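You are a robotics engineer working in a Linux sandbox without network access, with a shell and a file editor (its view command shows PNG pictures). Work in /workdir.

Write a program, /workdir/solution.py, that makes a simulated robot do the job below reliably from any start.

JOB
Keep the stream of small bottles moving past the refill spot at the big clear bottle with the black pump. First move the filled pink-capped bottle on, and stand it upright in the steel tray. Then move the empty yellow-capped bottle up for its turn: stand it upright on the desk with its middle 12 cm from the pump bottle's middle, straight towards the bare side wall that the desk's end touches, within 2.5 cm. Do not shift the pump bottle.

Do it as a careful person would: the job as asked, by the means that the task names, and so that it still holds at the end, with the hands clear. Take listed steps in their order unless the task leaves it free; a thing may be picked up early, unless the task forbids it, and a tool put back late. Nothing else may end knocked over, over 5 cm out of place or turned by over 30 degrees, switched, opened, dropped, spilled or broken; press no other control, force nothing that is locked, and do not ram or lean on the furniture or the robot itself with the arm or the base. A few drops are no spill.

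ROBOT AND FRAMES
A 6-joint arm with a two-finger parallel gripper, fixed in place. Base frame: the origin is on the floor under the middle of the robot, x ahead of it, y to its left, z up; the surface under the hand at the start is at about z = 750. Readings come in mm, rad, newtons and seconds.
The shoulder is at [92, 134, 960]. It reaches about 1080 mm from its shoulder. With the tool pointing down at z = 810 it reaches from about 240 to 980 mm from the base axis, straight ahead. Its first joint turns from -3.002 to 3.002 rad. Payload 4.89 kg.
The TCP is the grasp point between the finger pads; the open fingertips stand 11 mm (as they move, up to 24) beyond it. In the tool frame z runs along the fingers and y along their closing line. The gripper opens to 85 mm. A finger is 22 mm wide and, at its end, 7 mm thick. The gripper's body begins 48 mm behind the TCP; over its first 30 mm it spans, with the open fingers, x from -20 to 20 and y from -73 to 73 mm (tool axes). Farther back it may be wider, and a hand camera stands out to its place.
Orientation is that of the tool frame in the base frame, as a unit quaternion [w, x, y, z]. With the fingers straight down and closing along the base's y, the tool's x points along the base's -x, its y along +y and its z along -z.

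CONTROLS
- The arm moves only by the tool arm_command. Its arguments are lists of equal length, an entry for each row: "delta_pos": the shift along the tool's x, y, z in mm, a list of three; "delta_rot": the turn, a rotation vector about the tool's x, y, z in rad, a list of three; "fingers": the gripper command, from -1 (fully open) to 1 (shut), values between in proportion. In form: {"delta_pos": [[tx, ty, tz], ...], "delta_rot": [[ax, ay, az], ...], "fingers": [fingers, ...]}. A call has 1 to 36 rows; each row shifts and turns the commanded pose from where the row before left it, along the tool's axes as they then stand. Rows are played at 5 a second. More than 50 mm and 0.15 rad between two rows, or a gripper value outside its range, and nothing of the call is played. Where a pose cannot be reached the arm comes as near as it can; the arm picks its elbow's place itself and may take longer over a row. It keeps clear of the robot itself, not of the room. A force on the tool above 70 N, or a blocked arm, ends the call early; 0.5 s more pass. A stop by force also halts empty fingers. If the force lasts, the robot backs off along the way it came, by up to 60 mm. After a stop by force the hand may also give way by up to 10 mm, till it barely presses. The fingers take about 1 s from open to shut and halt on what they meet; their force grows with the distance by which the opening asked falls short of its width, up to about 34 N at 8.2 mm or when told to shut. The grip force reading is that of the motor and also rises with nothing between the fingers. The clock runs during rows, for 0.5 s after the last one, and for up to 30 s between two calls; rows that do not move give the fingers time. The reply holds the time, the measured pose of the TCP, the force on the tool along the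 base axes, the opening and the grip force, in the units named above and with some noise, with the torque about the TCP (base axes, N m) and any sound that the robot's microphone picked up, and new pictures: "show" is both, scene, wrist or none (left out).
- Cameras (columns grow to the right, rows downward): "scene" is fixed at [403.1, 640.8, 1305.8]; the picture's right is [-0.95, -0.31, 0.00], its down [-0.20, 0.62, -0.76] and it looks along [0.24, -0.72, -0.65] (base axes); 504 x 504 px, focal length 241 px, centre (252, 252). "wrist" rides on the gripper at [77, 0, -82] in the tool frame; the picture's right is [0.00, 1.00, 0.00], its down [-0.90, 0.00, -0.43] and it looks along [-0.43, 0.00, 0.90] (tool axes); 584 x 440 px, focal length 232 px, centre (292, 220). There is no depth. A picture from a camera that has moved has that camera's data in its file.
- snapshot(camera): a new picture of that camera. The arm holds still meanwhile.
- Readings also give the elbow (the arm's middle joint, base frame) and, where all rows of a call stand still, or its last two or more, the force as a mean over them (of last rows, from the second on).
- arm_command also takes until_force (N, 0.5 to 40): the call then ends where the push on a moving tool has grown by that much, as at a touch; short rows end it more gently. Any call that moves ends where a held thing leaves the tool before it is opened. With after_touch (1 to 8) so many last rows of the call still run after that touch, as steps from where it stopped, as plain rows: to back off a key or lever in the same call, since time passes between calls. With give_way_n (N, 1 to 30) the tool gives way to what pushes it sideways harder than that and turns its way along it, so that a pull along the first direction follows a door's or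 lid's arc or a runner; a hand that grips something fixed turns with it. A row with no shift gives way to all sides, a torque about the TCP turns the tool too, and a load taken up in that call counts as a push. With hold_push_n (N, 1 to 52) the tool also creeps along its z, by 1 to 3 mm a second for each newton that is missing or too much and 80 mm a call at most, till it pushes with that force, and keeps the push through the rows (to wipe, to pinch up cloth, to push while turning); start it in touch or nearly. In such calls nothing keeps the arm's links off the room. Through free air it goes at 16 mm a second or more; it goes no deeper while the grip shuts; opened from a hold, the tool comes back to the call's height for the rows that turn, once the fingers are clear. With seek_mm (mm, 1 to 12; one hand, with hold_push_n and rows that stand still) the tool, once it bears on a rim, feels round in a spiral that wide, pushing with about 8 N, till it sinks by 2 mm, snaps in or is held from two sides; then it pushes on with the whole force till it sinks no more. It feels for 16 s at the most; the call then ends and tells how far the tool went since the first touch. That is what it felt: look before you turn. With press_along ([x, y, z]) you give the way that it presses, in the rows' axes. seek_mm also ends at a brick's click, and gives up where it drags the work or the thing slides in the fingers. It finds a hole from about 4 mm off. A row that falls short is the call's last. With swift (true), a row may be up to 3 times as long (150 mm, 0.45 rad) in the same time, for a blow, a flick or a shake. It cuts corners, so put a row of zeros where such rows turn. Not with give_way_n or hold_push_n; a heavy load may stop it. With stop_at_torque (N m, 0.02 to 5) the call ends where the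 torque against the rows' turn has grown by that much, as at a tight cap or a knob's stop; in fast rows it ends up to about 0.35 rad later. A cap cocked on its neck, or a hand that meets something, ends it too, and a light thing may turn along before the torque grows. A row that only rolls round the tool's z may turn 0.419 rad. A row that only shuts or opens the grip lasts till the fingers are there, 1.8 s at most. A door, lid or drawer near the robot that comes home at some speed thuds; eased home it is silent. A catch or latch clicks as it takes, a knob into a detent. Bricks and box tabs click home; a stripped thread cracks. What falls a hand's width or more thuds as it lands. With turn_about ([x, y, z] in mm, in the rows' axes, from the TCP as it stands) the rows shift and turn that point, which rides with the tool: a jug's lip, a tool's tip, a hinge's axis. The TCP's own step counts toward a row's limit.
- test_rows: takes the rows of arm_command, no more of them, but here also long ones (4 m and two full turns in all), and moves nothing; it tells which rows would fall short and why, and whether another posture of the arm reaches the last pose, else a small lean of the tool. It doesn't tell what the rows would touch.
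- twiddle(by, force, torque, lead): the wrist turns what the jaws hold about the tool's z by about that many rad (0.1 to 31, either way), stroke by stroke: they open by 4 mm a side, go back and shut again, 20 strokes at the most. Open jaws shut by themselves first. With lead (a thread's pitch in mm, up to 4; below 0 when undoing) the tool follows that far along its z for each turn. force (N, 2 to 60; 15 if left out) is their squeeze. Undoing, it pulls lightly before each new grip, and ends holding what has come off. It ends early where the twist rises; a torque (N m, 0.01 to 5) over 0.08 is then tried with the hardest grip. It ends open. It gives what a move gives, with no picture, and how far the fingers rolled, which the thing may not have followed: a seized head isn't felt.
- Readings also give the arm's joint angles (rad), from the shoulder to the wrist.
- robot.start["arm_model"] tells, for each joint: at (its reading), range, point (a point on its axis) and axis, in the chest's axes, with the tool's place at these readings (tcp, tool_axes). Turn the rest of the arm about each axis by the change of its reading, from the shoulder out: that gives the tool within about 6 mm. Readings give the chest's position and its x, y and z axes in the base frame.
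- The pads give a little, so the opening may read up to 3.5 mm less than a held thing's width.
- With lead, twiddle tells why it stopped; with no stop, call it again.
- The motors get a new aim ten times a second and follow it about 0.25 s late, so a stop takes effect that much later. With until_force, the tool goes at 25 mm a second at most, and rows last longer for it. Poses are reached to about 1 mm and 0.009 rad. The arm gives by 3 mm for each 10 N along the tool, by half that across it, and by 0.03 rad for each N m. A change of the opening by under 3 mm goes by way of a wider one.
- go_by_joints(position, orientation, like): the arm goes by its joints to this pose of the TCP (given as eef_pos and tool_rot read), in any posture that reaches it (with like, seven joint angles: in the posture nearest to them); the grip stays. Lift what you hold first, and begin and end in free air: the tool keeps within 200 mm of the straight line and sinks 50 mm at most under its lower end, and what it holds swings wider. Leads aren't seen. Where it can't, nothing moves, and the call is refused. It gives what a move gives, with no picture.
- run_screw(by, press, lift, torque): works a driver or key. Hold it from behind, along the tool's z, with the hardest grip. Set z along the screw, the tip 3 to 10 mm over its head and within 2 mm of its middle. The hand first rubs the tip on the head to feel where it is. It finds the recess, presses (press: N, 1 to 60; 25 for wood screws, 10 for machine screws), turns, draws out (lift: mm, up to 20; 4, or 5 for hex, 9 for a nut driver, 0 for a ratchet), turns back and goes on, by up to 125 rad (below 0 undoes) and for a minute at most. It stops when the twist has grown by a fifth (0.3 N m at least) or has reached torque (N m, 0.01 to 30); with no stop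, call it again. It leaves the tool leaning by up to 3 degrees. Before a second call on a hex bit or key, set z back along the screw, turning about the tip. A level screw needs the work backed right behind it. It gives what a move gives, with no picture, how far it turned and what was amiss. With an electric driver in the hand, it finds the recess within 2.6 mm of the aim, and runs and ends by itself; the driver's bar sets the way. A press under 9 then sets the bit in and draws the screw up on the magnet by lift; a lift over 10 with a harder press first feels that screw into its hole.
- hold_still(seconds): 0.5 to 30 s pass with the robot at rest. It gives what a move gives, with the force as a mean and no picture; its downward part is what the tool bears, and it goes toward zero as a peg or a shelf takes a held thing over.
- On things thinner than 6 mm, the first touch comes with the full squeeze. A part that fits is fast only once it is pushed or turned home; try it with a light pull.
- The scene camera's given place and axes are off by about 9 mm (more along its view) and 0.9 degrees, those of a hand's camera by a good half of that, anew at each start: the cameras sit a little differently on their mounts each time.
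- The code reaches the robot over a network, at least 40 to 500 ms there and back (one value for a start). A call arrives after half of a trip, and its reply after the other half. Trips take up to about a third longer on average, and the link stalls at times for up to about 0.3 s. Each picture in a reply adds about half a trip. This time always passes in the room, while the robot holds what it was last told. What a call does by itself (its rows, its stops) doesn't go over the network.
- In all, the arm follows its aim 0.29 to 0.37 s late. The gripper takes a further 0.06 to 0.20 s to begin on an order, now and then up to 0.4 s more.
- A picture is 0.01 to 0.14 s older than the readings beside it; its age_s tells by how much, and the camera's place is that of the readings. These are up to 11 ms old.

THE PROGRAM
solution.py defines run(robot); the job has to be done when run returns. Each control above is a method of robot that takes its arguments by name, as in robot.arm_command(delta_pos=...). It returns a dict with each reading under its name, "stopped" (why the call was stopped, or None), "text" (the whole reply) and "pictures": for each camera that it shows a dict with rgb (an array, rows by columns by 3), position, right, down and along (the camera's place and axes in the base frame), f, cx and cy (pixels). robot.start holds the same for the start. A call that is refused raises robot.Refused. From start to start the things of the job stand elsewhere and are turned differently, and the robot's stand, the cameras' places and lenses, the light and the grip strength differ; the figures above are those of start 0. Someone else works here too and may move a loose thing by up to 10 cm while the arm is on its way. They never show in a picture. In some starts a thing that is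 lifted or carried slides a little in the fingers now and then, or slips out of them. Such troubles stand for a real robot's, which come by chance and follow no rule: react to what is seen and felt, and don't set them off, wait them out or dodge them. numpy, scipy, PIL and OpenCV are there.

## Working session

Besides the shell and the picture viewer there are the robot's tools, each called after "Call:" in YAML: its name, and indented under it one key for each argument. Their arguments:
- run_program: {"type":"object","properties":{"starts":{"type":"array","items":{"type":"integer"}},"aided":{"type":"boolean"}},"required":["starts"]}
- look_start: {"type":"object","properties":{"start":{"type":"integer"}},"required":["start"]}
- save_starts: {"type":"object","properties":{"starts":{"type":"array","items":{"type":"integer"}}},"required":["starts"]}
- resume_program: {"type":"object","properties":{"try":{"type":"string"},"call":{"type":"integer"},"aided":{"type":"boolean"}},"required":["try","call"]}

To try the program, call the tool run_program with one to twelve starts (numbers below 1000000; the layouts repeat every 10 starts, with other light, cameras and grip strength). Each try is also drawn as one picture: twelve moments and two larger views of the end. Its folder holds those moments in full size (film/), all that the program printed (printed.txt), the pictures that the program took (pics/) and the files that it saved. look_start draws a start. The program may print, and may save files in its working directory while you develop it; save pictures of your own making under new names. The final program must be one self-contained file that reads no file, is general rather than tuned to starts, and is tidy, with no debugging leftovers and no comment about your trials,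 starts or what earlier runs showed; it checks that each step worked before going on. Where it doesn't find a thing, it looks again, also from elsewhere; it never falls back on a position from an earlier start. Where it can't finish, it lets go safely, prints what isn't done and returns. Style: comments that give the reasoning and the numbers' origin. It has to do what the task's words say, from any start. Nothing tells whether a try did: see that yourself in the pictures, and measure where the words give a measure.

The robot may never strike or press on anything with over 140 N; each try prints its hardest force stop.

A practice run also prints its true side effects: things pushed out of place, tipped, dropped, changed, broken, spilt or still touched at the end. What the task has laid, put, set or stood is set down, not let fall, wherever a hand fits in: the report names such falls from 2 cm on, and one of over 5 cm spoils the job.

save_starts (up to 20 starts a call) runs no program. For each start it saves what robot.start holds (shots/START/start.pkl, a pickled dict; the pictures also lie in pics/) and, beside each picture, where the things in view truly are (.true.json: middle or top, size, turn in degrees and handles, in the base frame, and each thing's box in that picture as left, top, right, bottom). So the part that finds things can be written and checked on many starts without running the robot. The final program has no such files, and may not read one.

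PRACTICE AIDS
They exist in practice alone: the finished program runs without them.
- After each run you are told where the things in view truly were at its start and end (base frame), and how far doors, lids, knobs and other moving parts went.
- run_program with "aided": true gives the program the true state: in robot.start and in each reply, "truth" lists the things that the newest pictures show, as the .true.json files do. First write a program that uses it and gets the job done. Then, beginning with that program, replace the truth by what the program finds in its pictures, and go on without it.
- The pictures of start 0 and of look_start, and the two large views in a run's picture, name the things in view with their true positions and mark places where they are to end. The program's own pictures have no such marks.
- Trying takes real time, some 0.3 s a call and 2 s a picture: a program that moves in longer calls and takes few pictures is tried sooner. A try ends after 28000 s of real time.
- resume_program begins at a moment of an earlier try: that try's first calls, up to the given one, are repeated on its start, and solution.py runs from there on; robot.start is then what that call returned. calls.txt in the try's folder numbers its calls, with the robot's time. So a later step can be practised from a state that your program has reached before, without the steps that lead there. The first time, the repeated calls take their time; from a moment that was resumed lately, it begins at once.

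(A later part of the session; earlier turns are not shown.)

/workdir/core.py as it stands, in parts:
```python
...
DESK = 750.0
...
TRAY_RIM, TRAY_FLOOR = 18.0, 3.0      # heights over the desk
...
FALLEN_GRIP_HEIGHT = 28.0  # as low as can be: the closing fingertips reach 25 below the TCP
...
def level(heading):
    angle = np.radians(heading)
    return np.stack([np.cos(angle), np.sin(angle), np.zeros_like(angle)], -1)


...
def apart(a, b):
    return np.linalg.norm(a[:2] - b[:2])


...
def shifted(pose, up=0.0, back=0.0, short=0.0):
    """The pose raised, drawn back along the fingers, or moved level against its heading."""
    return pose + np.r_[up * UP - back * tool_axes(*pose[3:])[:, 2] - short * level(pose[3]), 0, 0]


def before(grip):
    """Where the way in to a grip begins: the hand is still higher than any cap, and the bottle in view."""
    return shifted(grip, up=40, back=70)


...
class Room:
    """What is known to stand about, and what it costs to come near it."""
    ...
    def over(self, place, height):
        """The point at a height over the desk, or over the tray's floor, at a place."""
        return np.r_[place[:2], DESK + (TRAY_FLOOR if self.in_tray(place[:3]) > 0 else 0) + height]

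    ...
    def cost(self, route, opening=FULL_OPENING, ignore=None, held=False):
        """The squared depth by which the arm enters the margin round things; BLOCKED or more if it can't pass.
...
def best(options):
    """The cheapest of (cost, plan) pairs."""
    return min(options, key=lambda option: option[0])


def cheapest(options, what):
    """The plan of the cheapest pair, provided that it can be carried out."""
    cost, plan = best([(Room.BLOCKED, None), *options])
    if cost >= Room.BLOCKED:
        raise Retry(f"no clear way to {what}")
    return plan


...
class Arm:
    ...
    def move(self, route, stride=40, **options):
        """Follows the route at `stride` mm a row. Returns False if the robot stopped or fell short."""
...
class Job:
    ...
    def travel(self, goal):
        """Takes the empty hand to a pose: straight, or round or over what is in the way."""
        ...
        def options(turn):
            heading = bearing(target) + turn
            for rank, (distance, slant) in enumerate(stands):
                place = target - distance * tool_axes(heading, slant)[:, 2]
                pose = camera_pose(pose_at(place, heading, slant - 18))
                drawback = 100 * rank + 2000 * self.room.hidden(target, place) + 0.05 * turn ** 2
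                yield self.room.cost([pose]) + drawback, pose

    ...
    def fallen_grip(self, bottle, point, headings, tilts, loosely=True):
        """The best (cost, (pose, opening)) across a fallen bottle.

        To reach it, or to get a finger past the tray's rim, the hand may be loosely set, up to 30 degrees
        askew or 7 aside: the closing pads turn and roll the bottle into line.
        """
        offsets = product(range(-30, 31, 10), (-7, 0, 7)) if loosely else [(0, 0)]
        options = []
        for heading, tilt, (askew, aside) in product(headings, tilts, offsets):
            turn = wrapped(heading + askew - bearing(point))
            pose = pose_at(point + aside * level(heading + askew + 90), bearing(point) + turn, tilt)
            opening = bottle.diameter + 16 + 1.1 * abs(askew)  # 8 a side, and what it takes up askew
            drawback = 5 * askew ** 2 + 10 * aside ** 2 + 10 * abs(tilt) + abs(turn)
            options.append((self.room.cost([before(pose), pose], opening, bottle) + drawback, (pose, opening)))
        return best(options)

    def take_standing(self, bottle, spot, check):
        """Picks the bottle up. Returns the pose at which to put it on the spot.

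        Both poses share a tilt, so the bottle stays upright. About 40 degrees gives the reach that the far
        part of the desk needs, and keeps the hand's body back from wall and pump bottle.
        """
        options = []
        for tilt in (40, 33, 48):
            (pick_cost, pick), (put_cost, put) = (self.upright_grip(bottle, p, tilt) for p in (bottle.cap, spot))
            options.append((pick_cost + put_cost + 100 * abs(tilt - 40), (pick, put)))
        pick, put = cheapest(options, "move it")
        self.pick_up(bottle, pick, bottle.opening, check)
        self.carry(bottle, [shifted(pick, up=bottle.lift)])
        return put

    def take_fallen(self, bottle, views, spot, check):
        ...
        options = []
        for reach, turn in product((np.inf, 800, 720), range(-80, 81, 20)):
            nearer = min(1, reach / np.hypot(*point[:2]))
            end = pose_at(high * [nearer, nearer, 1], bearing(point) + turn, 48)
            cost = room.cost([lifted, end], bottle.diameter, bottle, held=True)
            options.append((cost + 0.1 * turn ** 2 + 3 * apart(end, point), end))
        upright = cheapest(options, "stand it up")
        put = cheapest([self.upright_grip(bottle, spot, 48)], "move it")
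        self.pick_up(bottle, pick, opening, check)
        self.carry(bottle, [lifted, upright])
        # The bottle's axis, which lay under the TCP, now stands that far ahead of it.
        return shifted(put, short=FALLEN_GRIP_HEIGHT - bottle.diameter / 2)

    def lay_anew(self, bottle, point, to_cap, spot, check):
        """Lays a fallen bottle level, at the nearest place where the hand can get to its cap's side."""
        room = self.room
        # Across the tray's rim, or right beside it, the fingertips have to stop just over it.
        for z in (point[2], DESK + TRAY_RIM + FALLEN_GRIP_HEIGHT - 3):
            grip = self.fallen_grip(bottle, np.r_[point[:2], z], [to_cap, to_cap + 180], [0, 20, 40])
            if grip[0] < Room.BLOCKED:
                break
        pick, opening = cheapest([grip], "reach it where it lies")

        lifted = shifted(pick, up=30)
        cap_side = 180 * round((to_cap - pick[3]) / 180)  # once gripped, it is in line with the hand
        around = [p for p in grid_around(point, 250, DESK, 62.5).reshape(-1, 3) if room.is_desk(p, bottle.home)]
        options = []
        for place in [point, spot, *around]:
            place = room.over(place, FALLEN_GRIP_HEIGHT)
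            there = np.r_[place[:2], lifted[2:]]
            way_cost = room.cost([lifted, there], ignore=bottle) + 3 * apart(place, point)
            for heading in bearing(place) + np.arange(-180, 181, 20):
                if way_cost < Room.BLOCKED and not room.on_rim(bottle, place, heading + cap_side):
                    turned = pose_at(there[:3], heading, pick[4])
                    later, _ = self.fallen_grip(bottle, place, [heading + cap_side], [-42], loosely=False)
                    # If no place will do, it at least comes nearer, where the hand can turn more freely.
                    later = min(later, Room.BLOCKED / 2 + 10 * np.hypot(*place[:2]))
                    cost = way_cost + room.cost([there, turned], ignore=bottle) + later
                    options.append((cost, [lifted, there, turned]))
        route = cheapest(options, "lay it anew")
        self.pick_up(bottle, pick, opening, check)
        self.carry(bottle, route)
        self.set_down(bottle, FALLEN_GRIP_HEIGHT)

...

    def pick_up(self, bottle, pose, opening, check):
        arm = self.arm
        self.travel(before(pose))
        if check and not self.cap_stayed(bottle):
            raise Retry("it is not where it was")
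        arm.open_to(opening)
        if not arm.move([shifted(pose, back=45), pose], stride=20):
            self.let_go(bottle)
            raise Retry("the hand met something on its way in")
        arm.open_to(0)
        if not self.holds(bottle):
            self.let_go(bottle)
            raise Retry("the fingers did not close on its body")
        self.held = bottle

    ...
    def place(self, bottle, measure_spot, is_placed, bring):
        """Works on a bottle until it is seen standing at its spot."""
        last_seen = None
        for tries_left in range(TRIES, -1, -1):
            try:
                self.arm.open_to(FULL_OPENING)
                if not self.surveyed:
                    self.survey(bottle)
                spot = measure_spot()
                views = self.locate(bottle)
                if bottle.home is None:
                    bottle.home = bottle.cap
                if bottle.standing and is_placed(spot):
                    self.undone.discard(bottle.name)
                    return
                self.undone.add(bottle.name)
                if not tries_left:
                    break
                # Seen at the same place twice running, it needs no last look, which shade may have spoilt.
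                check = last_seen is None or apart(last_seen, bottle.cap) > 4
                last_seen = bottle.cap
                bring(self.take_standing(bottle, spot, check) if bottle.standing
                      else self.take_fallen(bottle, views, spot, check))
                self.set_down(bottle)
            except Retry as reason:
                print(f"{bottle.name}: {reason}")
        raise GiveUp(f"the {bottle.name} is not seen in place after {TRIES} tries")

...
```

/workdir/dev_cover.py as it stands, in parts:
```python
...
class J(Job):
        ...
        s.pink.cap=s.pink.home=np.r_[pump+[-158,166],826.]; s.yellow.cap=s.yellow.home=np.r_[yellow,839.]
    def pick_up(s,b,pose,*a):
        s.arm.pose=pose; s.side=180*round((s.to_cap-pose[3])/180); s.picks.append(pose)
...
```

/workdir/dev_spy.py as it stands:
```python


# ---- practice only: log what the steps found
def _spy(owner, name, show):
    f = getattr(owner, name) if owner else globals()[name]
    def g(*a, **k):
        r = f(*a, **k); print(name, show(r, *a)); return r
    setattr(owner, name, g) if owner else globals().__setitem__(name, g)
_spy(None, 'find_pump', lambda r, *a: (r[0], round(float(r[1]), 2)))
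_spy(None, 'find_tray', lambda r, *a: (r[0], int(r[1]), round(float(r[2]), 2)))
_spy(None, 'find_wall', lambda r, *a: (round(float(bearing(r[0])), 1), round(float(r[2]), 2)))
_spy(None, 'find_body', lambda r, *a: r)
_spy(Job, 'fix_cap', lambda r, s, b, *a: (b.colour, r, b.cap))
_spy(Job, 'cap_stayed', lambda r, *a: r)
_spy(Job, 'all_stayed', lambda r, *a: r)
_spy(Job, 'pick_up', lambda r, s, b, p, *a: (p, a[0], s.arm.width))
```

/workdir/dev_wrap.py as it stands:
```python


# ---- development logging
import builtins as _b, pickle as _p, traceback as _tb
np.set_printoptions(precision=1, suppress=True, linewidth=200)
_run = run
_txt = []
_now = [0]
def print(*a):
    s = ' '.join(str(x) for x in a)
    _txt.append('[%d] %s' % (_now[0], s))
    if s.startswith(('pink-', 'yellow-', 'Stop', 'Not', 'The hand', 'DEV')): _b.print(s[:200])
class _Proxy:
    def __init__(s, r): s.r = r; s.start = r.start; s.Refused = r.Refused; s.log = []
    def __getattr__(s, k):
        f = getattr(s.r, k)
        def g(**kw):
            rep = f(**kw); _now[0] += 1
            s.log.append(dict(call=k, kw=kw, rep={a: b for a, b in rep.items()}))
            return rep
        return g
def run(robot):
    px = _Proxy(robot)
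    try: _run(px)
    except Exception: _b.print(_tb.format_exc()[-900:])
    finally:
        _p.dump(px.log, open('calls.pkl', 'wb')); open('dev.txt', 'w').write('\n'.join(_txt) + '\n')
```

```bash
cd /workdir && python - <<'EOF'
s=open('core.py').read()
def rep(a,b):
    global s
    assert s.count(a)==1,(s.count(a),a)
    s=s.replace(a,b)
rep('''            options.append((self.room.cost([before(pose), pose], opening, bottle) + drawback, (pose, opening)))
        return best(options)
''','''            options.append((self.grip_cost(bottle, [before(pose), pose], opening) + drawback, (pose, opening)))
        return best(options)

    def grip_cost(self, bottle, way, opening):
        """The cost of a way in, and of closing at its end, which must not pinch the tray's rim."""
        return self.room.cost(way, opening, bottle) + self.room.cost(way[-1:], bottle.diameter, bottle)

    def grip_by_rim(self, bottle, point, headings, tilts):
        """The way in and the opening for a fallen bottle where the fingertips have to stop just over the rim.

        If it lies along the rim, a finger rolls it away so that both can go down. If it lies across the
        rim, it is high enough to be gripped as it is.
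        """
        over_rim = np.r_[point[:2], DESK + TRAY_RIM + FALLEN_GRIP_HEIGHT - 3]
        pose, opening = cheapest([self.fallen_grip(bottle, over_rim, headings, tilts)], "reach it where it lies")
        ways = [(Room.BLOCKED / 2, [pose])]
        for side in (-35, 35):  # the rim's slope and a finger's room
            aside = pose + np.r_[side * level(pose[3] + 90), 0, 0]
            way = [pose, aside, np.r_[self.room.over(aside, FALLEN_GRIP_HEIGHT), pose[3:]]]
            ways.append((self.grip_cost(bottle, way, opening), way))
        return best(ways)[1], opening
''')
rep('''        # Across the tray's rim, or right beside it, the fingertips have to stop just over it.
        for z in (point[2], DESK + TRAY_RIM + FALLEN_GRIP_HEIGHT - 3):
            grip = self.fallen_grip(bottle, np.r_[point[:2], z], [to_cap, to_cap + 180], [0, 20, 40])
            if grip[0] < Room.BLOCKED:
                break
        pick, opening = cheapest([grip], "reach it where it lies")

        lifted = shifted(pick, up=30)
''','''        headings, tilts = [to_cap, to_cap + 180], [0, 20, 40]
        cost, (pick, opening) = self.fallen_grip(bottle, point, headings, tilts)
        way, opening = ([pick], opening) if cost < Room.BLOCKED else self.grip_by_rim(bottle, point, headings, tilts)
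        pick = way[-1]

        lifted = shifted(pick, up=30)
''')
rep('''        route = cheapest(options, "lay it anew")
        self.pick_up(bottle, pick, opening, check)''','''        route = cheapest(options, "lay it anew")
        self.pick_up(bottle, way, opening, check)''')
rep('self.pick_up(bottle, pick, bottle.opening, check)','self.pick_up(bottle, [pick], bottle.opening, check)')
rep('self.pick_up(bottle, pick, opening, check)','self.pick_up(bottle, [pick], opening, check)')
rep('''    def pick_up(self, bottle, pose, opening, check):
        arm = self.arm
        self.travel(before(pose))''','''    def pick_up(self, bottle, way, opening, check):
        """Goes in along the poses of `way` and grips at the last one."""
        arm = self.arm
        self.travel(before(way[0]))''')
rep('arm.move([shifted(pose, back=45), pose], stride=20)','arm.move([shifted(way[0], back=45), *way], stride=20)')
rep('apart(last_seen, bottle.cap) > 4','apart(last_seen, bottle.cap) > 12')
open('core.py','w').write(s)
EOF
awk 'length>120' core.py; sed -i 's/def pick_up(s,b,pose,\*a):/def pick_up(s,b,way,*a):\n        pose=way[-1]/' dev_cover.py; cat core.py dev_spy.py dev_drop_rim.py dev_wrap.py > solution.py; python -c "import solution"; (python dev_cover.py core 300 v > cover5.txt 2>&1 &)
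```

```text
(no output)
```

Call:
run_program:
  starts: [91,72,51,54,63,45]
  aided: true

```text
start 91: the program ran to its end; ended at 165 s after 76 calls; force stops 0; side effects: none; picture: runs/019_start91/film.png
truly, at the start (base frame, mm): pink-capped travel bottle middle [728.0, 70.0, 790.0], turned -90.0 degrees; steel tray top [828.0, 300.0, 753.0], turned -2.0 degrees; tall yellow-capped travel bottle middle [697.0, -203.0, 797.0], turned 21.0 degrees; desk top top [960.0, -20.0, 750.0], turned -90.0 degrees; lens solution bottle middle [886.0, -96.0, 856.0], turned -83.0 degrees
truly, at the end (base frame, mm): pink-capped travel bottle middle [824.0, 298.0, 794.0], turned -90.0 degrees; steel tray top [828.0, 300.0, 753.0], turned -2.0 degrees; tall yellow-capped travel bottle middle [697.0, -203.0, 797.0], turned 21.0 degrees; desk top top [960.0, -20.0, 750.0], turned -90.0 degrees; lens solution bottle middle [886.0, -96.0, 856.0], turned -83.0 degrees; pink flip lid middle [824.0, 298.0, 841.0], turned to -0.0 degrees (shut 0.0, open 150.0); bottle cap middle [824.0, 298.0, 828.0], turned -90.0 degrees; steel tray middle [828.0, 300.0, 759.0], turned 0.0 degrees; funnel middle [950.0, 529.0, 781.0], turned -50.0 degrees; pump head middle [886.0, -94.0, 998.0], slid to -0.0 (shut 0.0, open 13.0); screw pump middle [886.0, -96.0, 865.0], turned -83.0 degrees
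truly, parts that move: yellow flip lid turns from 0 (shut) to 150 (open) degrees: -0 at the start, -0 to -0 on the way, -0 at the end; pink flip lid turns from 0 (shut) to 150 (open) degrees: -0 at the start, -0 to -0 on the way, -0 at the end; pump head slides from 0 (shut) to 13 (open) mm: -0 at the start, -0 to -0 on the way, -0 at the end; top desk drawer slides from 0 (shut) to 390 (open) mm: 0 at the start, 0 to 0 on the way, 0 at the end
DEV lost pink [725.6 222.4 827.6   7.8  39.8]
pink-capped bottle: it slipped out of the fingers
pink-capped bottle: had to be laid anew before it can be stood up

start 72: the program ran to its end; ended at 110 s after 58 calls; force stops 0; side effects: none; picture: runs/019_start72/film.png
truly, at the start (base frame, mm): pink-capped travel bottle middle [750.0, 188.0, 790.0], turned -90.0 degrees; steel tray top [850.0, 418.0, 753.0], turned -2.0 degrees; tall yellow-capped travel bottle middle [688.0, -88.0, 797.0], turned 161.0 degrees; desk top top [910.0, 30.0, 750.0], turned -90.0 degrees; lens solution bottle middle [908.0, 22.0, 856.0], turned -83.0 degrees; pink flip lid middle [750.0, 188.0, 837.0], turned to -0.0 degrees (shut 0.0, open 150.0); bottle cap middle [750.0, 188.0, 824.0], turned -90.0 degrees; yellow flip lid middle [688.0, -88.0, 850.0], turned to -0.0 degrees (shut 0.0, open 150.0); bottle cap middle [688.0, -88.0, 837.0], turned 161.0 degrees; pump head middle [908.0, 24.0, 998.0], slid to -0.0 (shut 0.0, open 13.0); screw pump middle [908.0, 22.0, 865.0], turned -83.0 degrees; steel tray middle [850.0, 418.0, 759.0], turned 0.0 degrees
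truly, at the end (base frame, mm): pink-capped travel bottle middle [849.0, 416.0, 794.0], turned 61.0 degrees; steel tray top [850.0, 418.0, 753.0], turned -2.0 degrees; tall yellow-capped travel bottle middle [688.0, -88.0, 797.0], turned 161.0 degrees; desk top top [910.0, 30.0, 750.0], turned -90.0 degrees; lens solution bottle middle [908.0, 22.0, 856.0], turned -83.0 degrees; pink flip lid middle [849.0, 416.0, 841.0], turned to -0.0 degrees (shut 0.0, open 150.0); bottle cap middle [849.0, 416.0, 828.0], turned 61.0 degrees; steel tray middle [850.0, 418.0, 759.0], turned 0.0 degrees; funnel middle [900.0, 579.0, 781.0], turned -50.0 degrees; pump head middle [908.0, 24.0, 998.0], slid to -0.0 (shut 0.0, open 13.0); screw pump middle [908.0, 22.0, 865.0], turned -83.0 degrees; top desk drawer middle [843.0, 652.0, 614.0], slid to 0.0 (shut 0.0, open 390.0)
truly, parts that move: pink flip lid turns from 0 (shut) to 150 (open) degrees: -0 at the start, -0 to -0 on the way, -0 at the end; yellow flip lid turns from 0 (shut) to 150 (open) degrees: -0 at the start, -0 to -0 on the way, -0 at the end; pump head slides from 0 (shut) to 13 (open) mm: -0 at the start, -0 to -0 on the way, -0 at the end; top desk drawer slides from 0 (shut) to 390 (open) mm: 0 at the start, 0 to 0 on the way, 0 at the end
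DEV lost pink [746.9 326.2 826.5  -1.4  60.1]
pink-capped bottle: it slipped out of the fingers

start 51: the program ran to its end; ended at 120 s after 59 calls; force stops 0; side effects: none; picture: runs/019_start51/film.png
truly, at the start (base frame, mm): pink-capped travel bottle middle [728.0, 70.0, 790.0], turned -90.0 degrees; steel tray top [828.0, 300.0, 753.0], turned -2.0 degrees; tall yellow-capped travel bottle middle [697.0, -203.0, 797.0], turned 21.0 degrees; desk top top [960.0, -20.0, 750.0], turned -90.0 degrees; lens solution bottle middle [886.0, -96.0, 856.0], turned -83.0 degrees; yellow flip lid middle [697.0, -203.0, 850.0], turned to -0.0 degrees (shut 0.0, open 150.0); bottle cap middle [697.0, -203.0, 837.0], turned 21.0 degrees; bottle cap middle [728.0, 70.0, 824.0], turned -90.0 degrees; pump head middle [886.0, -94.0, 998.0], slid to -0.0 (shut 0.0, open 13.0)
truly, at the end (base frame, mm): pink-capped travel bottle middle [830.0, 302.0, 794.0], turned 151.0 degrees; steel tray top [830.0, 301.0, 753.0], turned -1.0 degrees; tall yellow-capped travel bottle middle [697.0, -203.0, 797.0], turned 21.0 degrees; desk top top [960.0, -20.0, 750.0], turned -90.0 degrees; lens solution bottle middle [886.0, -96.0, 856.0], turned -83.0 degrees; pink flip lid middle [830.0, 303.0, 841.0], turned to -0.0 degrees (shut 0.0, open 150.0); bottle cap middle [830.0, 302.0, 828.0], turned 151.0 degrees; steel tray middle [830.0, 301.0, 759.0], turned 1.0 degrees; funnel middle [950.0, 529.0, 781.0], turned -50.0 degrees; pump head middle [886.0, -94.0, 998.0], slid to -0.0 (shut 0.0, open 13.0); screw pump middle [886.0, -96.0, 865.0], turned -83.0 degrees
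truly, parts that move: yellow flip lid turns from 0 (shut) to 150 (open) degrees: -0 at the start, -0 to -0 on the way, -0 at the end; pump head slides from 0 (shut) to 13 (open) mm: -0 at the start, -0 to -0 on the way, -0 at the end; pink flip lid turns from 0 (shut) to 150 (open) degrees: -0 at the start, -0 to -0 on the way, -0 at the end; top desk drawer slides from 0 (shut) to 390 (open) mm: 0 at the start, 0 to 0 on the way, 0 at the end
DEV lost pink [725.7 204.3 828.   -2.2  60.2]
pink-capped bottle: it slipped out of the fingers

start 54: the program ran to its end; ended at 134 s after 77 calls; force stops 0; side effects: none; picture: runs/019_start54/film.png
truly, at the start (base frame, mm): pink-capped travel bottle middle [700.0, -93.0, 790.0], turned -90.0 degrees; steel tray top [800.0, 137.0, 753.0], turned -2.0 degrees; tall yellow-capped travel bottle middle [584.0, -384.0, 797.0], turned -13.0 degrees; desk top top [860.0, -20.0, 750.0], turned -90.0 degrees; lens solution bottle middle [858.0, -259.0, 856.0], turned -83.0 degrees; pink flip lid middle [700.0, -93.0, 837.0], turned to -0.0 degrees (shut 0.0, open 150.0); bottle cap middle [700.0, -93.0, 824.0], turned -90.0 degrees; steel tray middle [800.0, 137.0, 759.0], turned 0.0 degrees
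truly, at the end (base frame, mm): pink-capped travel bottle middle [803.0, 133.0, 794.0], turned 60.0 degrees; steel tray top [800.0, 137.0, 753.0], turned -2.0 degrees; tall yellow-capped travel bottle middle [584.0, -384.0, 797.0], turned -13.0 degrees; desk top top [860.0, -20.0, 750.0], turned -90.0 degrees; lens solution bottle middle [858.0, -259.0, 856.0], turned -83.0 degrees; pink flip lid middle [803.0, 132.0, 841.0], turned to -0.0 degrees (shut 0.0, open 150.0); bottle cap middle [803.0, 133.0, 828.0], turned 60.0 degrees; steel tray middle [800.0, 137.0, 759.0], turned 0.0 degrees; pump head middle [858.0, -257.0, 998.0], slid to -0.0 (shut 0.0, open 13.0); screw pump middle [858.0, -259.0, 865.0], turned -83.0 degrees
truly, parts that move: pink flip lid turns from 0 (shut) to 150 (open) degrees: -0 at the start, -0 to -0 on the way, -0 at the end; yellow flip lid turns from 0 (shut) to 150 (open) degrees: -0 at the start, -0 to -0 on the way, -0 at the end; pump head slides from 0 (shut) to 13 (open) mm: -0 at the start, -0 to -0 on the way, -0 at the end
DEV lost pink [696.9  61.1 827.5  39.1  39.9]
pink-capped bottle: it slipped out of the fingers
pink-capped bottle: had to be laid anew before it can be stood up

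start 63: the program ran to its end; ended at 95 s after 59 calls; force stops 0; side effects: none; picture: runs/019_start63/film.png
truly, at the start (base frame, mm): pink-capped travel bottle middle [782.0, 120.0, 790.0], turned -90.0 degrees; steel tray top [882.0, 350.0, 753.0], turned -2.0 degrees; tall yellow-capped travel bottle middle [653.0, -80.0, 797.0], turned 124.0 degrees; desk top top [910.0, 30.0, 750.0], turned -90.0 degrees; lens solution bottle middle [940.0, -46.0, 856.0], turned -83.0 degrees; yellow flip lid middle [653.0, -80.0, 850.0], turned to -0.0 degrees (shut 0.0, open 150.0); bottle cap middle [653.0, -80.0, 837.0], turned 124.0 degrees; pink flip lid middle [782.0, 120.0, 837.0], turned to -0.0 degrees (shut 0.0, open 150.0); bottle cap middle [782.0, 120.0, 824.0], turned -90.0 degrees
truly, at the end (base frame, mm): pink-capped travel bottle middle [885.0, 348.0, 794.0], turned -111.0 degrees; steel tray top [882.0, 350.0, 753.0], turned -2.0 degrees; tall yellow-capped travel bottle middle [653.0, -80.0, 797.0], turned 124.0 degrees; desk top top [910.0, 30.0, 750.0], turned -90.0 degrees; lens solution bottle middle [940.0, -46.0, 856.0], turned -83.0 degrees; pink flip lid middle [885.0, 348.0, 841.0], turned to -0.0 degrees (shut 0.0, open 150.0); bottle cap middle [885.0, 348.0, 828.0], turned -111.0 degrees; steel tray middle [882.0, 350.0, 759.0], turned 0.0 degrees; funnel middle [900.0, 579.0, 781.0], turned -50.0 degrees; screw pump middle [940.0, -46.0, 865.0], turned -83.0 degrees
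truly, parts that move: yellow flip lid turns from 0 (shut) to 150 (open) degrees: -0 at the start, -0 to -0 on the way, -0 at the end; pink flip lid turns from 0 (shut) to 150 (open) degrees: -0 at the start, -0 to -0 on the way, -0 at the end; pump head slides from 0 (shut) to 13 (open) mm: -0 at the start, -0 to -0 on the way, -0 at the end; top desk drawer slides from 0 (shut) to 390 (open) mm: 0 at the start, 0 to 0 on the way, 0 at the end
DEV lost pink [778.9 249.8 827.   -4.9  40.1]
pink-capped bottle: it slipped out of the fingers

start 45: the program ran to its end; ended at 142 s after 76 calls; force stops 0; side effects: none; picture: runs/019_start45/film.png
truly, at the start (base frame, mm): pink-capped travel bottle middle [814.0, 120.0, 790.0], turned -90.0 degrees; steel tray top [914.0, 350.0, 753.0], turned -2.0 degrees; tall yellow-capped travel bottle middle [743.0, -220.0, 797.0], turned 61.0 degrees; desk top top [910.0, 30.0, 750.0], turned -90.0 degrees; lens solution bottle middle [972.0, -46.0, 856.0], turned -83.0 degrees
truly, at the end (base frame, mm): pink-capped travel bottle middle [912.0, 346.0, 794.0], turned -96.0 degrees; steel tray top [914.0, 350.0, 753.0], turned -2.0 degrees; tall yellow-capped travel bottle middle [743.0, -220.0, 797.0], turned 61.0 degrees; desk top top [910.0, 30.0, 750.0], turned -90.0 degrees; lens solution bottle middle [972.0, -46.0, 856.0], turned -83.0 degrees; pink flip lid middle [912.0, 346.0, 841.0], turned to -0.0 degrees (shut 0.0, open 150.0); bottle cap middle [912.0, 346.0, 828.0], turned -96.0 degrees; steel tray middle [914.0, 350.0, 759.0], turned 0.0 degrees; funnel middle [900.0, 579.0, 781.0], turned -50.0 degrees; pump head middle [972.0, -44.0, 998.0], slid to -0.0 (shut 0.0,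 open 13.0); screw pump middle [972.0, -46.0, 865.0], turned -83.0 degrees
truly, parts that move: yellow flip lid turns from 0 (shut) to 150 (open) degrees: -0 at the start, -0 to -0 on the way, -0 at the end; pink flip lid turns from 0 (shut) to 150 (open) degrees: -0 at the start, -0 to -0 on the way, -0 at the end; pump head slides from 0 (shut) to 13 (open) mm: -0 at the start, -0 to -0 on the way, -0 at the end
DEV lost pink [809.4 267.6 828.   26.1  40.1]
pink-capped bottle: it slipped out of the fingers
pink-capped bottle: had to be laid anew before it can be stood up
```

```bash
cd /workdir && for k in 91 54 45; do echo == $k; grep -E "pick_up|DEV|bottle:|find_body|cap_stayed" runs/019_start$k/dev.txt; done; cat cover5.txt
```

```text
== 91
[17] cap_stayed True
[20] pick_up ([array([727.4,  70.3, 797. ,   5.5,  40. ])], 66, 28.3)
[24] DEV lost pink [725.6 222.4 827.6   7.8  39.8]
[28] pink-capped bottle: it slipped out of the fingers
[37] find_body 80.0
[39] cap_stayed True
[42] pick_up ([array([716.4, 285.1, 793. ,  80. ,  40. ]), array([750.8, 279.1, 793. ,  80. ,  40. ]), array([750.8, 279.1, 781. ,  80. ,  40. ])], 44.0, 27.4)
[46] pink-capped bottle: had to be laid anew before it can be stood up
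[55] find_body -40.0
[57] cap_stayed True
[60] pick_up ([array([777.2, 286.1, 781. , -40. , -42. ])], 44.0, 27.0)
== 54
[17] cap_stayed True
[20] pick_up ([array([699.9, -92.9, 797. ,  -7.6,  40. ])], 66, 27.5)
[24] DEV lost pink [696.9  61.1 827.5  39.1  39.9]
[28] pink-capped bottle: it slipped out of the fingers
[37] find_body 76.0
[39] cap_stayed True
[42] pick_up ([array([701.2, 121. , 793. ,  76. ,  40. ]), array([735.1, 112.5, 793. ,  76. ,  40. ]), array([735.1, 112.5, 781. ,  76. ,  40. ])], 44.0, 27.9)
[46] pink-capped bottle: had to be laid anew before it can be stood up
[55] find_body 48.0
[57] cap_stayed True
[60] pick_up ([array([763.3, 123. , 781. ,  48. , -42. ])], 44.0, 27.4)
== 45
[17] cap_stayed True
[20] pick_up ([array([813.5, 119.7, 797. ,   8.4,  40. ])], 66, 28.2)
[24] DEV lost pink [809.4 267.6 828.   26.1  40.1]
[28] pink-capped bottle: it slipped out of the fingers
[37] find_body 86.0
[39] cap_stayed True
[42] pick_up ([array([804.6, 336.9, 793. ,  86. ,  40. ]), array([839.5, 334.5, 793. ,  86. ,  40. ]), array([839.5, 334.5, 781. ,  86. ,  40. ])], 44.0, 27.9)
[46] pink-capped bottle: had to be laid anew before it can be stood up
[55] find_body 84.0
[57] cap_stayed True
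[60] pick_up ([array([861.4, 202.4, 778. ,  94. , -42. ])], 55.0, 27.4)
```

View /workdir/runs/019_start91/film.png

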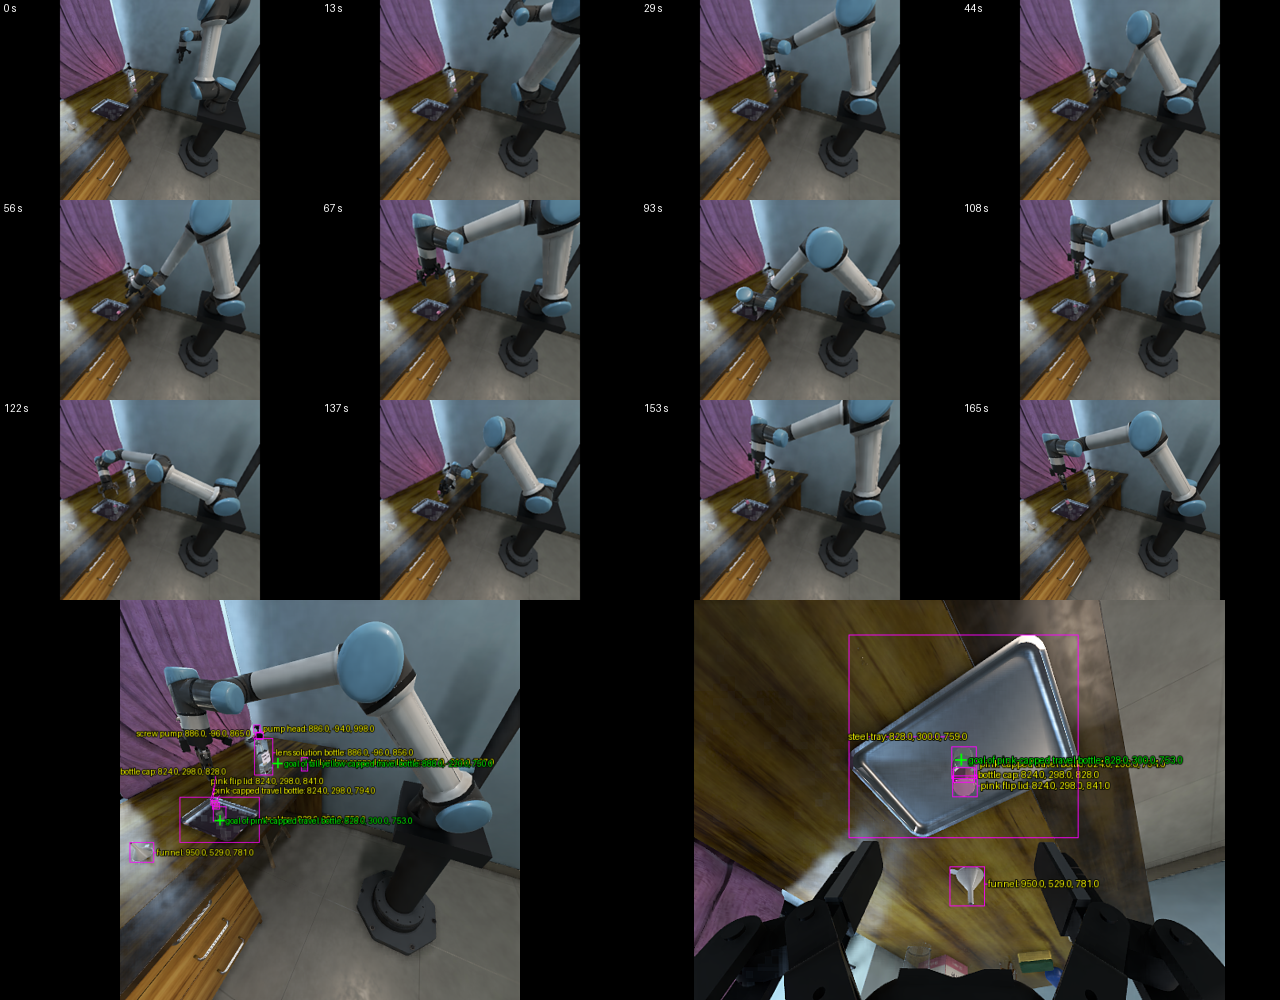

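```bash
cd /workdir && cat core.py dev_spy.py dev_drop.py dev_wrap.py > solution.py; python -c "import solution"; cat dev_drop.py | head -30; sleep 200; cat cover5.txt
```

```text
# ---- practice only: lose the bottle at a random place of the carry
_MODE = 'topple'
_rng = None
_lost = set()
_carry = Job.carry
def _carry_with_loss(self, bottle, route):
    global _rng
    arm = self.arm
    if _rng is None: _rng = np.random.default_rng(int(abs(arm.robot.start['eef_pos'][1]) * 10))
    poses = steps([arm.pose] + list(route), 20)
    if bottle.colour not in _lost and len(poses) > 3 and (_rng.random() < .65 or _n.get(bottle.colour)):
        _lost.add(bottle.colour)
        k = int(_rng.integers(1, len(poses)))
        arm.move(list(poses[:k]), stride=20)
        if _MODE == 'topple':
            p = arm.pose
            q = p + [0, 0, -8, _rng.uniform(-25, 35), _rng.choice([-45, -45, 25])]
            arm.move([q], stride=20)
        arm.open_to(70)
        print('DEV lost', bottle.colour, arm.pose)
        arm.move([shifted(arm.pose, back=60)], stride=40)
        arm.open_to(0)
        return _carry(self, bottle, [arm.pose])
    if len(poses) > 3: _n[bottle.colour] = 1
    return _carry(self, bottle, route)
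_n = {}
Job.carry = _carry_with_loss
6 yellow [ 958. -114.  768.] 60 r 964 rel 67 pump 61 tray -346 no clear way to reach it where it lies
1 yellow [ 822. -101.  768.] 108 r 828 rel 115 pump 64 tray -316 no clear way to reach it where it lies
9 yellow [1045. -207.  768.] 32 r 1065 rel 43 pump 82 tray -372 no clear way to reach it where it lies
7 yellow [ 883. -273.  768.] 98 r 924 rel 115 pump 75 tray -314 no clear way to reach it where it lies
8 yellow [ 784. -101.  768.] 131 r 791 rel 138 pump 75 tray -326 no clear way to reach it where it lies
4 yellow [ 790. -314.  768.] 147 r 850 rel 169 pump 87 tray -366 no clear way to reach it where it lies
('pink', 'ok0') 65
('pink', 'ok1') 83
('yellow', 'no clear way to reach it where it lies') 6
('yellow', 'ok0') 76
('yellow', 'ok1') 69
('yellow', 'ok2') 1
```

Call:
run_program:
  starts: [87,60,66,78,49,33]
  aided: true

```text
start 87: the program ran to its end; ended at 378 s after 206 calls; force stops 0; side effects: none; picture: runs/020_start87/film.png
truly, at the start (base frame, mm): pink-capped travel bottle middle [800.0, -104.0, 790.0], turned -90.0 degrees; steel tray top [900.0, 126.0, 753.0], turned -2.0 degrees; tall yellow-capped travel bottle middle [696.0, -291.0, 797.0], turned 42.0 degrees; desk top top [960.0, -20.0, 750.0], turned -90.0 degrees; lens solution bottle middle [958.0, -270.0, 856.0], turned -83.0 degrees; yellow flip lid middle [696.0, -291.0, 850.0], turned to -0.0 degrees (shut 0.0, open 150.0); bottle cap middle [696.0, -291.0, 837.0], turned 42.0 degrees; pink flip lid middle [800.0, -104.0, 837.0], turned to -0.0 degrees (shut 0.0, open 150.0)
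truly, at the end (base frame, mm): pink-capped travel bottle middle [903.0, 124.0, 794.0], turned -32.0 degrees; steel tray top [900.0, 126.0, 753.0], turned -2.0 degrees; tall yellow-capped travel bottle middle [961.0, -390.0, 797.0], turned 83.0 degrees; desk top top [960.0, -20.0, 750.0], turned -90.0 degrees; lens solution bottle middle [958.0, -270.0, 856.0], turned -83.0 degrees
truly, parts that move: yellow flip lid turns from 0 (shut) to 150 (open) degrees: -0 at the start, -0 to -0 on the way, -0 at the end; pink flip lid turns from 0 (shut) to 150 (open) degrees: -0 at the start, -0 to -0 on the way, -0 at the end; pump head slides from 0 (shut) to 13 (open) mm: -0 at the start, -0 to -0 on the way, -0 at the end
DEV lost pink [831.5 116.4 827.1 -12.3  -4.8]
pink-capped bottle: it slipped out of the fingers
pink-capped bottle: had to be laid anew before it can be stood up
pink-capped bottle: had to be laid anew before it can be stood up
pink-capped bottle: it slipped out of the fingers
DEV lost yellow [ 915.5 -386.9  827.5    3.8    4.9]
yellow-capped bottle: it slipped out of the fingers
yellow-capped bottle: it is not where it was
yellow-capped bottle: had to be laid anew before it can be stood up

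start 60: the program ran to its end; ended at 232 s after 135 calls; force stops 0; side effects: none; picture: runs/020_start60/film.png
truly, at the start (base frame, mm): pink-capped travel bottle middle [700.0, -111.0, 790.0], turned -90.0 degrees; steel tray top [800.0, 119.0, 753.0], turned -2.0 degrees; tall yellow-capped travel bottle middle [600.0, -497.0, 797.0], turned -79.0 degrees; desk top top [860.0, -20.0, 750.0], turned -90.0 degrees; lens solution bottle middle [858.0, -277.0, 856.0], turned -83.0 degrees; pink flip lid middle [700.0, -111.0, 837.0], turned to -0.0 degrees (shut 0.0, open 150.0); bottle cap middle [700.0, -111.0, 824.0], turned -90.0 degrees; steel tray middle [800.0, 119.0, 759.0], turned 0.0 degrees; pump head middle [858.0, -275.0, 998.0], slid to -0.0 (shut 0.0, open 13.0); screw pump middle [858.0, -277.0, 865.0], turned -83.0 degrees
truly, at the end (base frame, mm): pink-capped travel bottle middle [798.0, 118.0, 794.0], turned 51.0 degrees; steel tray top [800.0, 119.0, 753.0], turned -2.0 degrees; tall yellow-capped travel bottle middle [859.0, -398.0, 797.0], turned -7.0 degrees; desk top top [860.0, -20.0, 750.0], turned -90.0 degrees; lens solution bottle middle [858.0, -277.0, 856.0], turned -83.0 degrees; pump head middle [858.0, -275.0, 998.0], slid to -0.0 (shut 0.0, open 13.0); screw pump middle [858.0, -277.0, 865.0], turned -83.0 degrees
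truly, parts that move: pink flip lid turns from 0 (shut) to 150 (open) degrees: -0 at the start, -0 to -0 on the way, -0 at the end; pump head slides from 0 (shut) to 13 (open) mm: -0 at the start, -0 to -0 on the way, -0 at the end; yellow flip lid turns from 0 (shut) to 150 (open) degrees: -0 at the start, -0 to -0 on the way, -0 at the end
DEV lost pink [696.6 -15.2 826.6   1.1  -5. ]
pink-capped bottle: it slipped out of the fingers
DEV lost yellow [ 629.8 -471.6  825.6  -49.3   -5.1]
yellow-capped bottle: it slipped out of the fingers
yellow-capped bottle: had to be laid anew before it can be stood up

start 66: the program ran to its end; ended at 288 s after 134 calls; force stops 0; side effects: none; picture: runs/020_start66/film.png
truly, at the start (base frame, mm): pink-capped travel bottle middle [750.0, 87.0, 790.0], turned -90.0 degrees; steel tray top [850.0, 317.0, 753.0], turned -2.0 degrees; tall yellow-capped travel bottle middle [699.0, -253.0, 797.0], turned 162.0 degrees; desk top top [910.0, -70.0, 750.0], turned -90.0 degrees; lens solution bottle middle [908.0, -79.0, 856.0], turned -83.0 degrees; pink flip lid middle [750.0, 87.0, 837.0], turned to -0.0 degrees (shut 0.0, open 150.0); bottle cap middle [750.0, 87.0, 824.0], turned -90.0 degrees
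truly, at the end (base frame, mm): pink-capped travel bottle middle [849.0, 314.0, 794.0], turned -61.0 degrees; steel tray top [850.0, 317.0, 753.0], turned -2.0 degrees; tall yellow-capped travel bottle middle [903.0, -202.0, 797.0], turned -138.0 degrees; desk top top [910.0, -70.0, 750.0], turned -90.0 degrees; lens solution bottle middle [908.0, -79.0, 856.0], turned -83.0 degrees
truly, parts that move: pink flip lid turns from 0 (shut) to 150 (open) degrees: -0 at the start, -0 to -0 on the way, -0 at the end; yellow flip lid turns from 0 (shut) to 150 (open) degrees: -0 at the start, -0 to -0 on the way, -0 at the end; pump head slides from 0 (shut) to 13 (open) mm: -0 at the start, -0 to -0 on the way, -0 at the end
DEV lost pink [741.7 241.6 826.5  39.3  -4.8]
pink-capped bottle: it slipped out of the fingers
DEV lost yellow [ 758.2 -217.1  827.7  -25.8   -5.2]
yellow-capped bottle: it slipped out of the fingers
yellow-capped bottle: had to be laid anew before it can be stood up

start 78: the program ran to its end; ended at 299 s after 154 calls; force stops 0; side effects: none; picture: runs/020_start78/film.png
truly, at the start (base frame, mm): pink-capped travel bottle middle [700.0, 80.0, 790.0], turned -90.0 degrees; steel tray top [800.0, 310.0, 753.0], turned -2.0 degrees; tall yellow-capped travel bottle middle [663.0, -371.0, 797.0], turned 3.0 degrees; desk top top [860.0, 30.0, 750.0], turned -90.0 degrees; lens solution bottle middle [858.0, -86.0, 856.0], turned -83.0 degrees; screw pump middle [858.0, -86.0, 865.0], turned -83.0 degrees; pink flip lid middle [700.0, 80.0, 837.0], turned to -0.0 degrees (shut 0.0, open 150.0); yellow flip lid middle [663.0, -371.0, 850.0], turned to -0.0 degrees (shut 0.0, open 150.0); bottle cap middle [700.0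, 80.0, 824.0], turned -90.0 degrees; bottle cap middle [663.0, -371.0, 837.0], turned 3.0 degrees
truly, at the end (base frame, mm): pink-capped travel bottle middle [804.0, 312.0, 794.0], turned -64.0 degrees; steel tray top [800.0, 310.0, 753.0], turned -2.0 degrees; tall yellow-capped travel bottle middle [859.0, -205.0, 797.0], turned 68.0 degrees; desk top top [860.0, 30.0, 750.0], turned -90.0 degrees; lens solution bottle middle [858.0, -86.0, 856.0], turned -83.0 degrees; pump head middle [858.0, -84.0, 998.0], slid to -0.0 (shut 0.0, open 13.0)
truly, parts that move: pink flip lid turns from 0 (shut) to 150 (open) degrees: -0 at the start, -0 to -0 on the way, -0 at the end; yellow flip lid turns from 0 (shut) to 150 (open) degrees: -0 at the start, -0 to -0 on the way, -0 at the end; pump head slides from 0 (shut) to 13 (open) mm: -0 at the start, -0 to -0 on the way, -0 at the end; top desk drawer slides from 0 (shut) to 390 (open) mm: 0 at the start, 0 to 0 on the way, 0 at the end
DEV lost pink [748.5 286.6 826.6  38.   -4.9]
pink-capped bottle: it slipped out of the fingers
pink-capped bottle: had to be laid anew before it can be stood up
DEV lost yellow [ 724.  -239.3  827.3   14.7   -4.8]
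yellow-capped bottle: it slipped out of the fingers
yellow-capped bottle: had to be laid anew before it can be stood up

start 49: the program ran to its end; ended at 232 s after 134 calls; force stops 0; side effects: none; picture: runs/020_start49/film.png
truly, at the start (base frame, mm): pink-capped travel bottle middle [832.0, 20.0, 790.0], turned -90.0 degrees; steel tray top [932.0, 250.0, 753.0], turned -2.0 degrees; tall yellow-capped travel bottle middle [778.0, -419.0, 797.0], turned -121.0 degrees; desk top top [960.0, -70.0, 750.0], turned -90.0 degrees; lens solution bottle middle [990.0, -146.0, 856.0], turned -83.0 degrees; pink flip lid middle [832.0, 20.0, 837.0], turned to -0.0 degrees (shut 0.0, open 150.0); bottle cap middle [832.0, 20.0, 824.0], turned -90.0 degrees
truly, at the end (base frame, mm): pink-capped travel bottle middle [931.0, 248.0, 794.0], turned -36.0 degrees; steel tray top [932.0, 250.0, 753.0], turned -2.0 degrees; tall yellow-capped travel bottle middle [988.0, -265.0, 797.0], turned 173.0 degrees; desk top top [960.0, -70.0, 750.0], turned -90.0 degrees; lens solution bottle middle [990.0, -146.0, 856.0], turned -83.0 degrees
truly, parts that move: pink flip lid turns from 0 (shut) to 150 (open) degrees: -0 at the start, -0 to -0 on the way, -0 at the end; pump head slides from 0 (shut) to 13 (open) mm: -0 at the start, -0 to -0 on the way, -0 at the end; yellow flip lid turns from 0 (shut) to 150 (open) degrees: -0 at the start, -0 to -0 on the way, -0 at the end
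DEV lost pink [830.6  56.8 827.6   1.4  -4.7]
pink-capped bottle: it slipped out of the fingers
pink-capped bottle: had to be laid anew before it can be stood up
DEV lost yellow [ 858.2 -284.3  827.5   -3.6   65. ]
yellow-capped bottle: it slipped out of the fingers

start 33: the program ran to its end; ended at 320 s after 157 calls; force stops 0; side effects: none; picture: runs/020_start33/film.png
truly, at the start (base frame, mm): pink-capped travel bottle middle [782.0, 120.0, 790.0], turned -90.0 degrees; steel tray top [882.0, 350.0, 753.0], turned -2.0 degrees; tall yellow-capped travel bottle middle [653.0, -80.0, 797.0], turned 124.0 degrees; desk top top [910.0, 30.0, 750.0], turned -90.0 degrees; lens solution bottle middle [940.0, -46.0, 856.0], turned -83.0 degrees
truly, at the end (base frame, mm): pink-capped travel bottle middle [878.0, 347.0, 794.0], turned -34.0 degrees; steel tray top [882.0, 350.0, 753.0], turned -2.0 degrees; tall yellow-capped travel bottle middle [941.0, -165.0, 797.0], turned 160.0 degrees; desk top top [910.0, 30.0, 750.0], turned -90.0 degrees; lens solution bottle middle [940.0, -46.0, 856.0], turned -83.0 degrees
truly, parts that move: yellow flip lid turns from 0 (shut) to 150 (open) degrees: -0 at the start, -0 to -0 on the way, -0 at the end; pink flip lid turns from 0 (shut) to 150 (open) degrees: -0 at the start, -0 to -0 on the way, -0 at the end; pump head slides from 0 (shut) to 13 (open) mm: -0 at the start, -0 to -0 on the way, -0 at the end
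DEV lost pink [847.  332.1 825.9   2.   -4.8]
pink-capped bottle: it slipped out of the fingers
pink-capped bottle: had to be laid anew before it can be stood up
DEV lost yellow [ 844.1 -164.6  827.    16.3   -5.1]
yellow-capped bottle: it slipped out of the fingers
yellow-capped bottle: had to be laid anew before it can be stood up
```

```bash
cd /workdir && cp core.py solution.py && cp core.py core_v6.py && python -m pyflakes solution.py 2>&1 | head; grep -nE "truth|open\(|DEV|pickle" solution.py; md5sum solution.py
```

```text
python3.13: No module named pyflakes
f140108b97444570148608309c4b663d  solution.py
```

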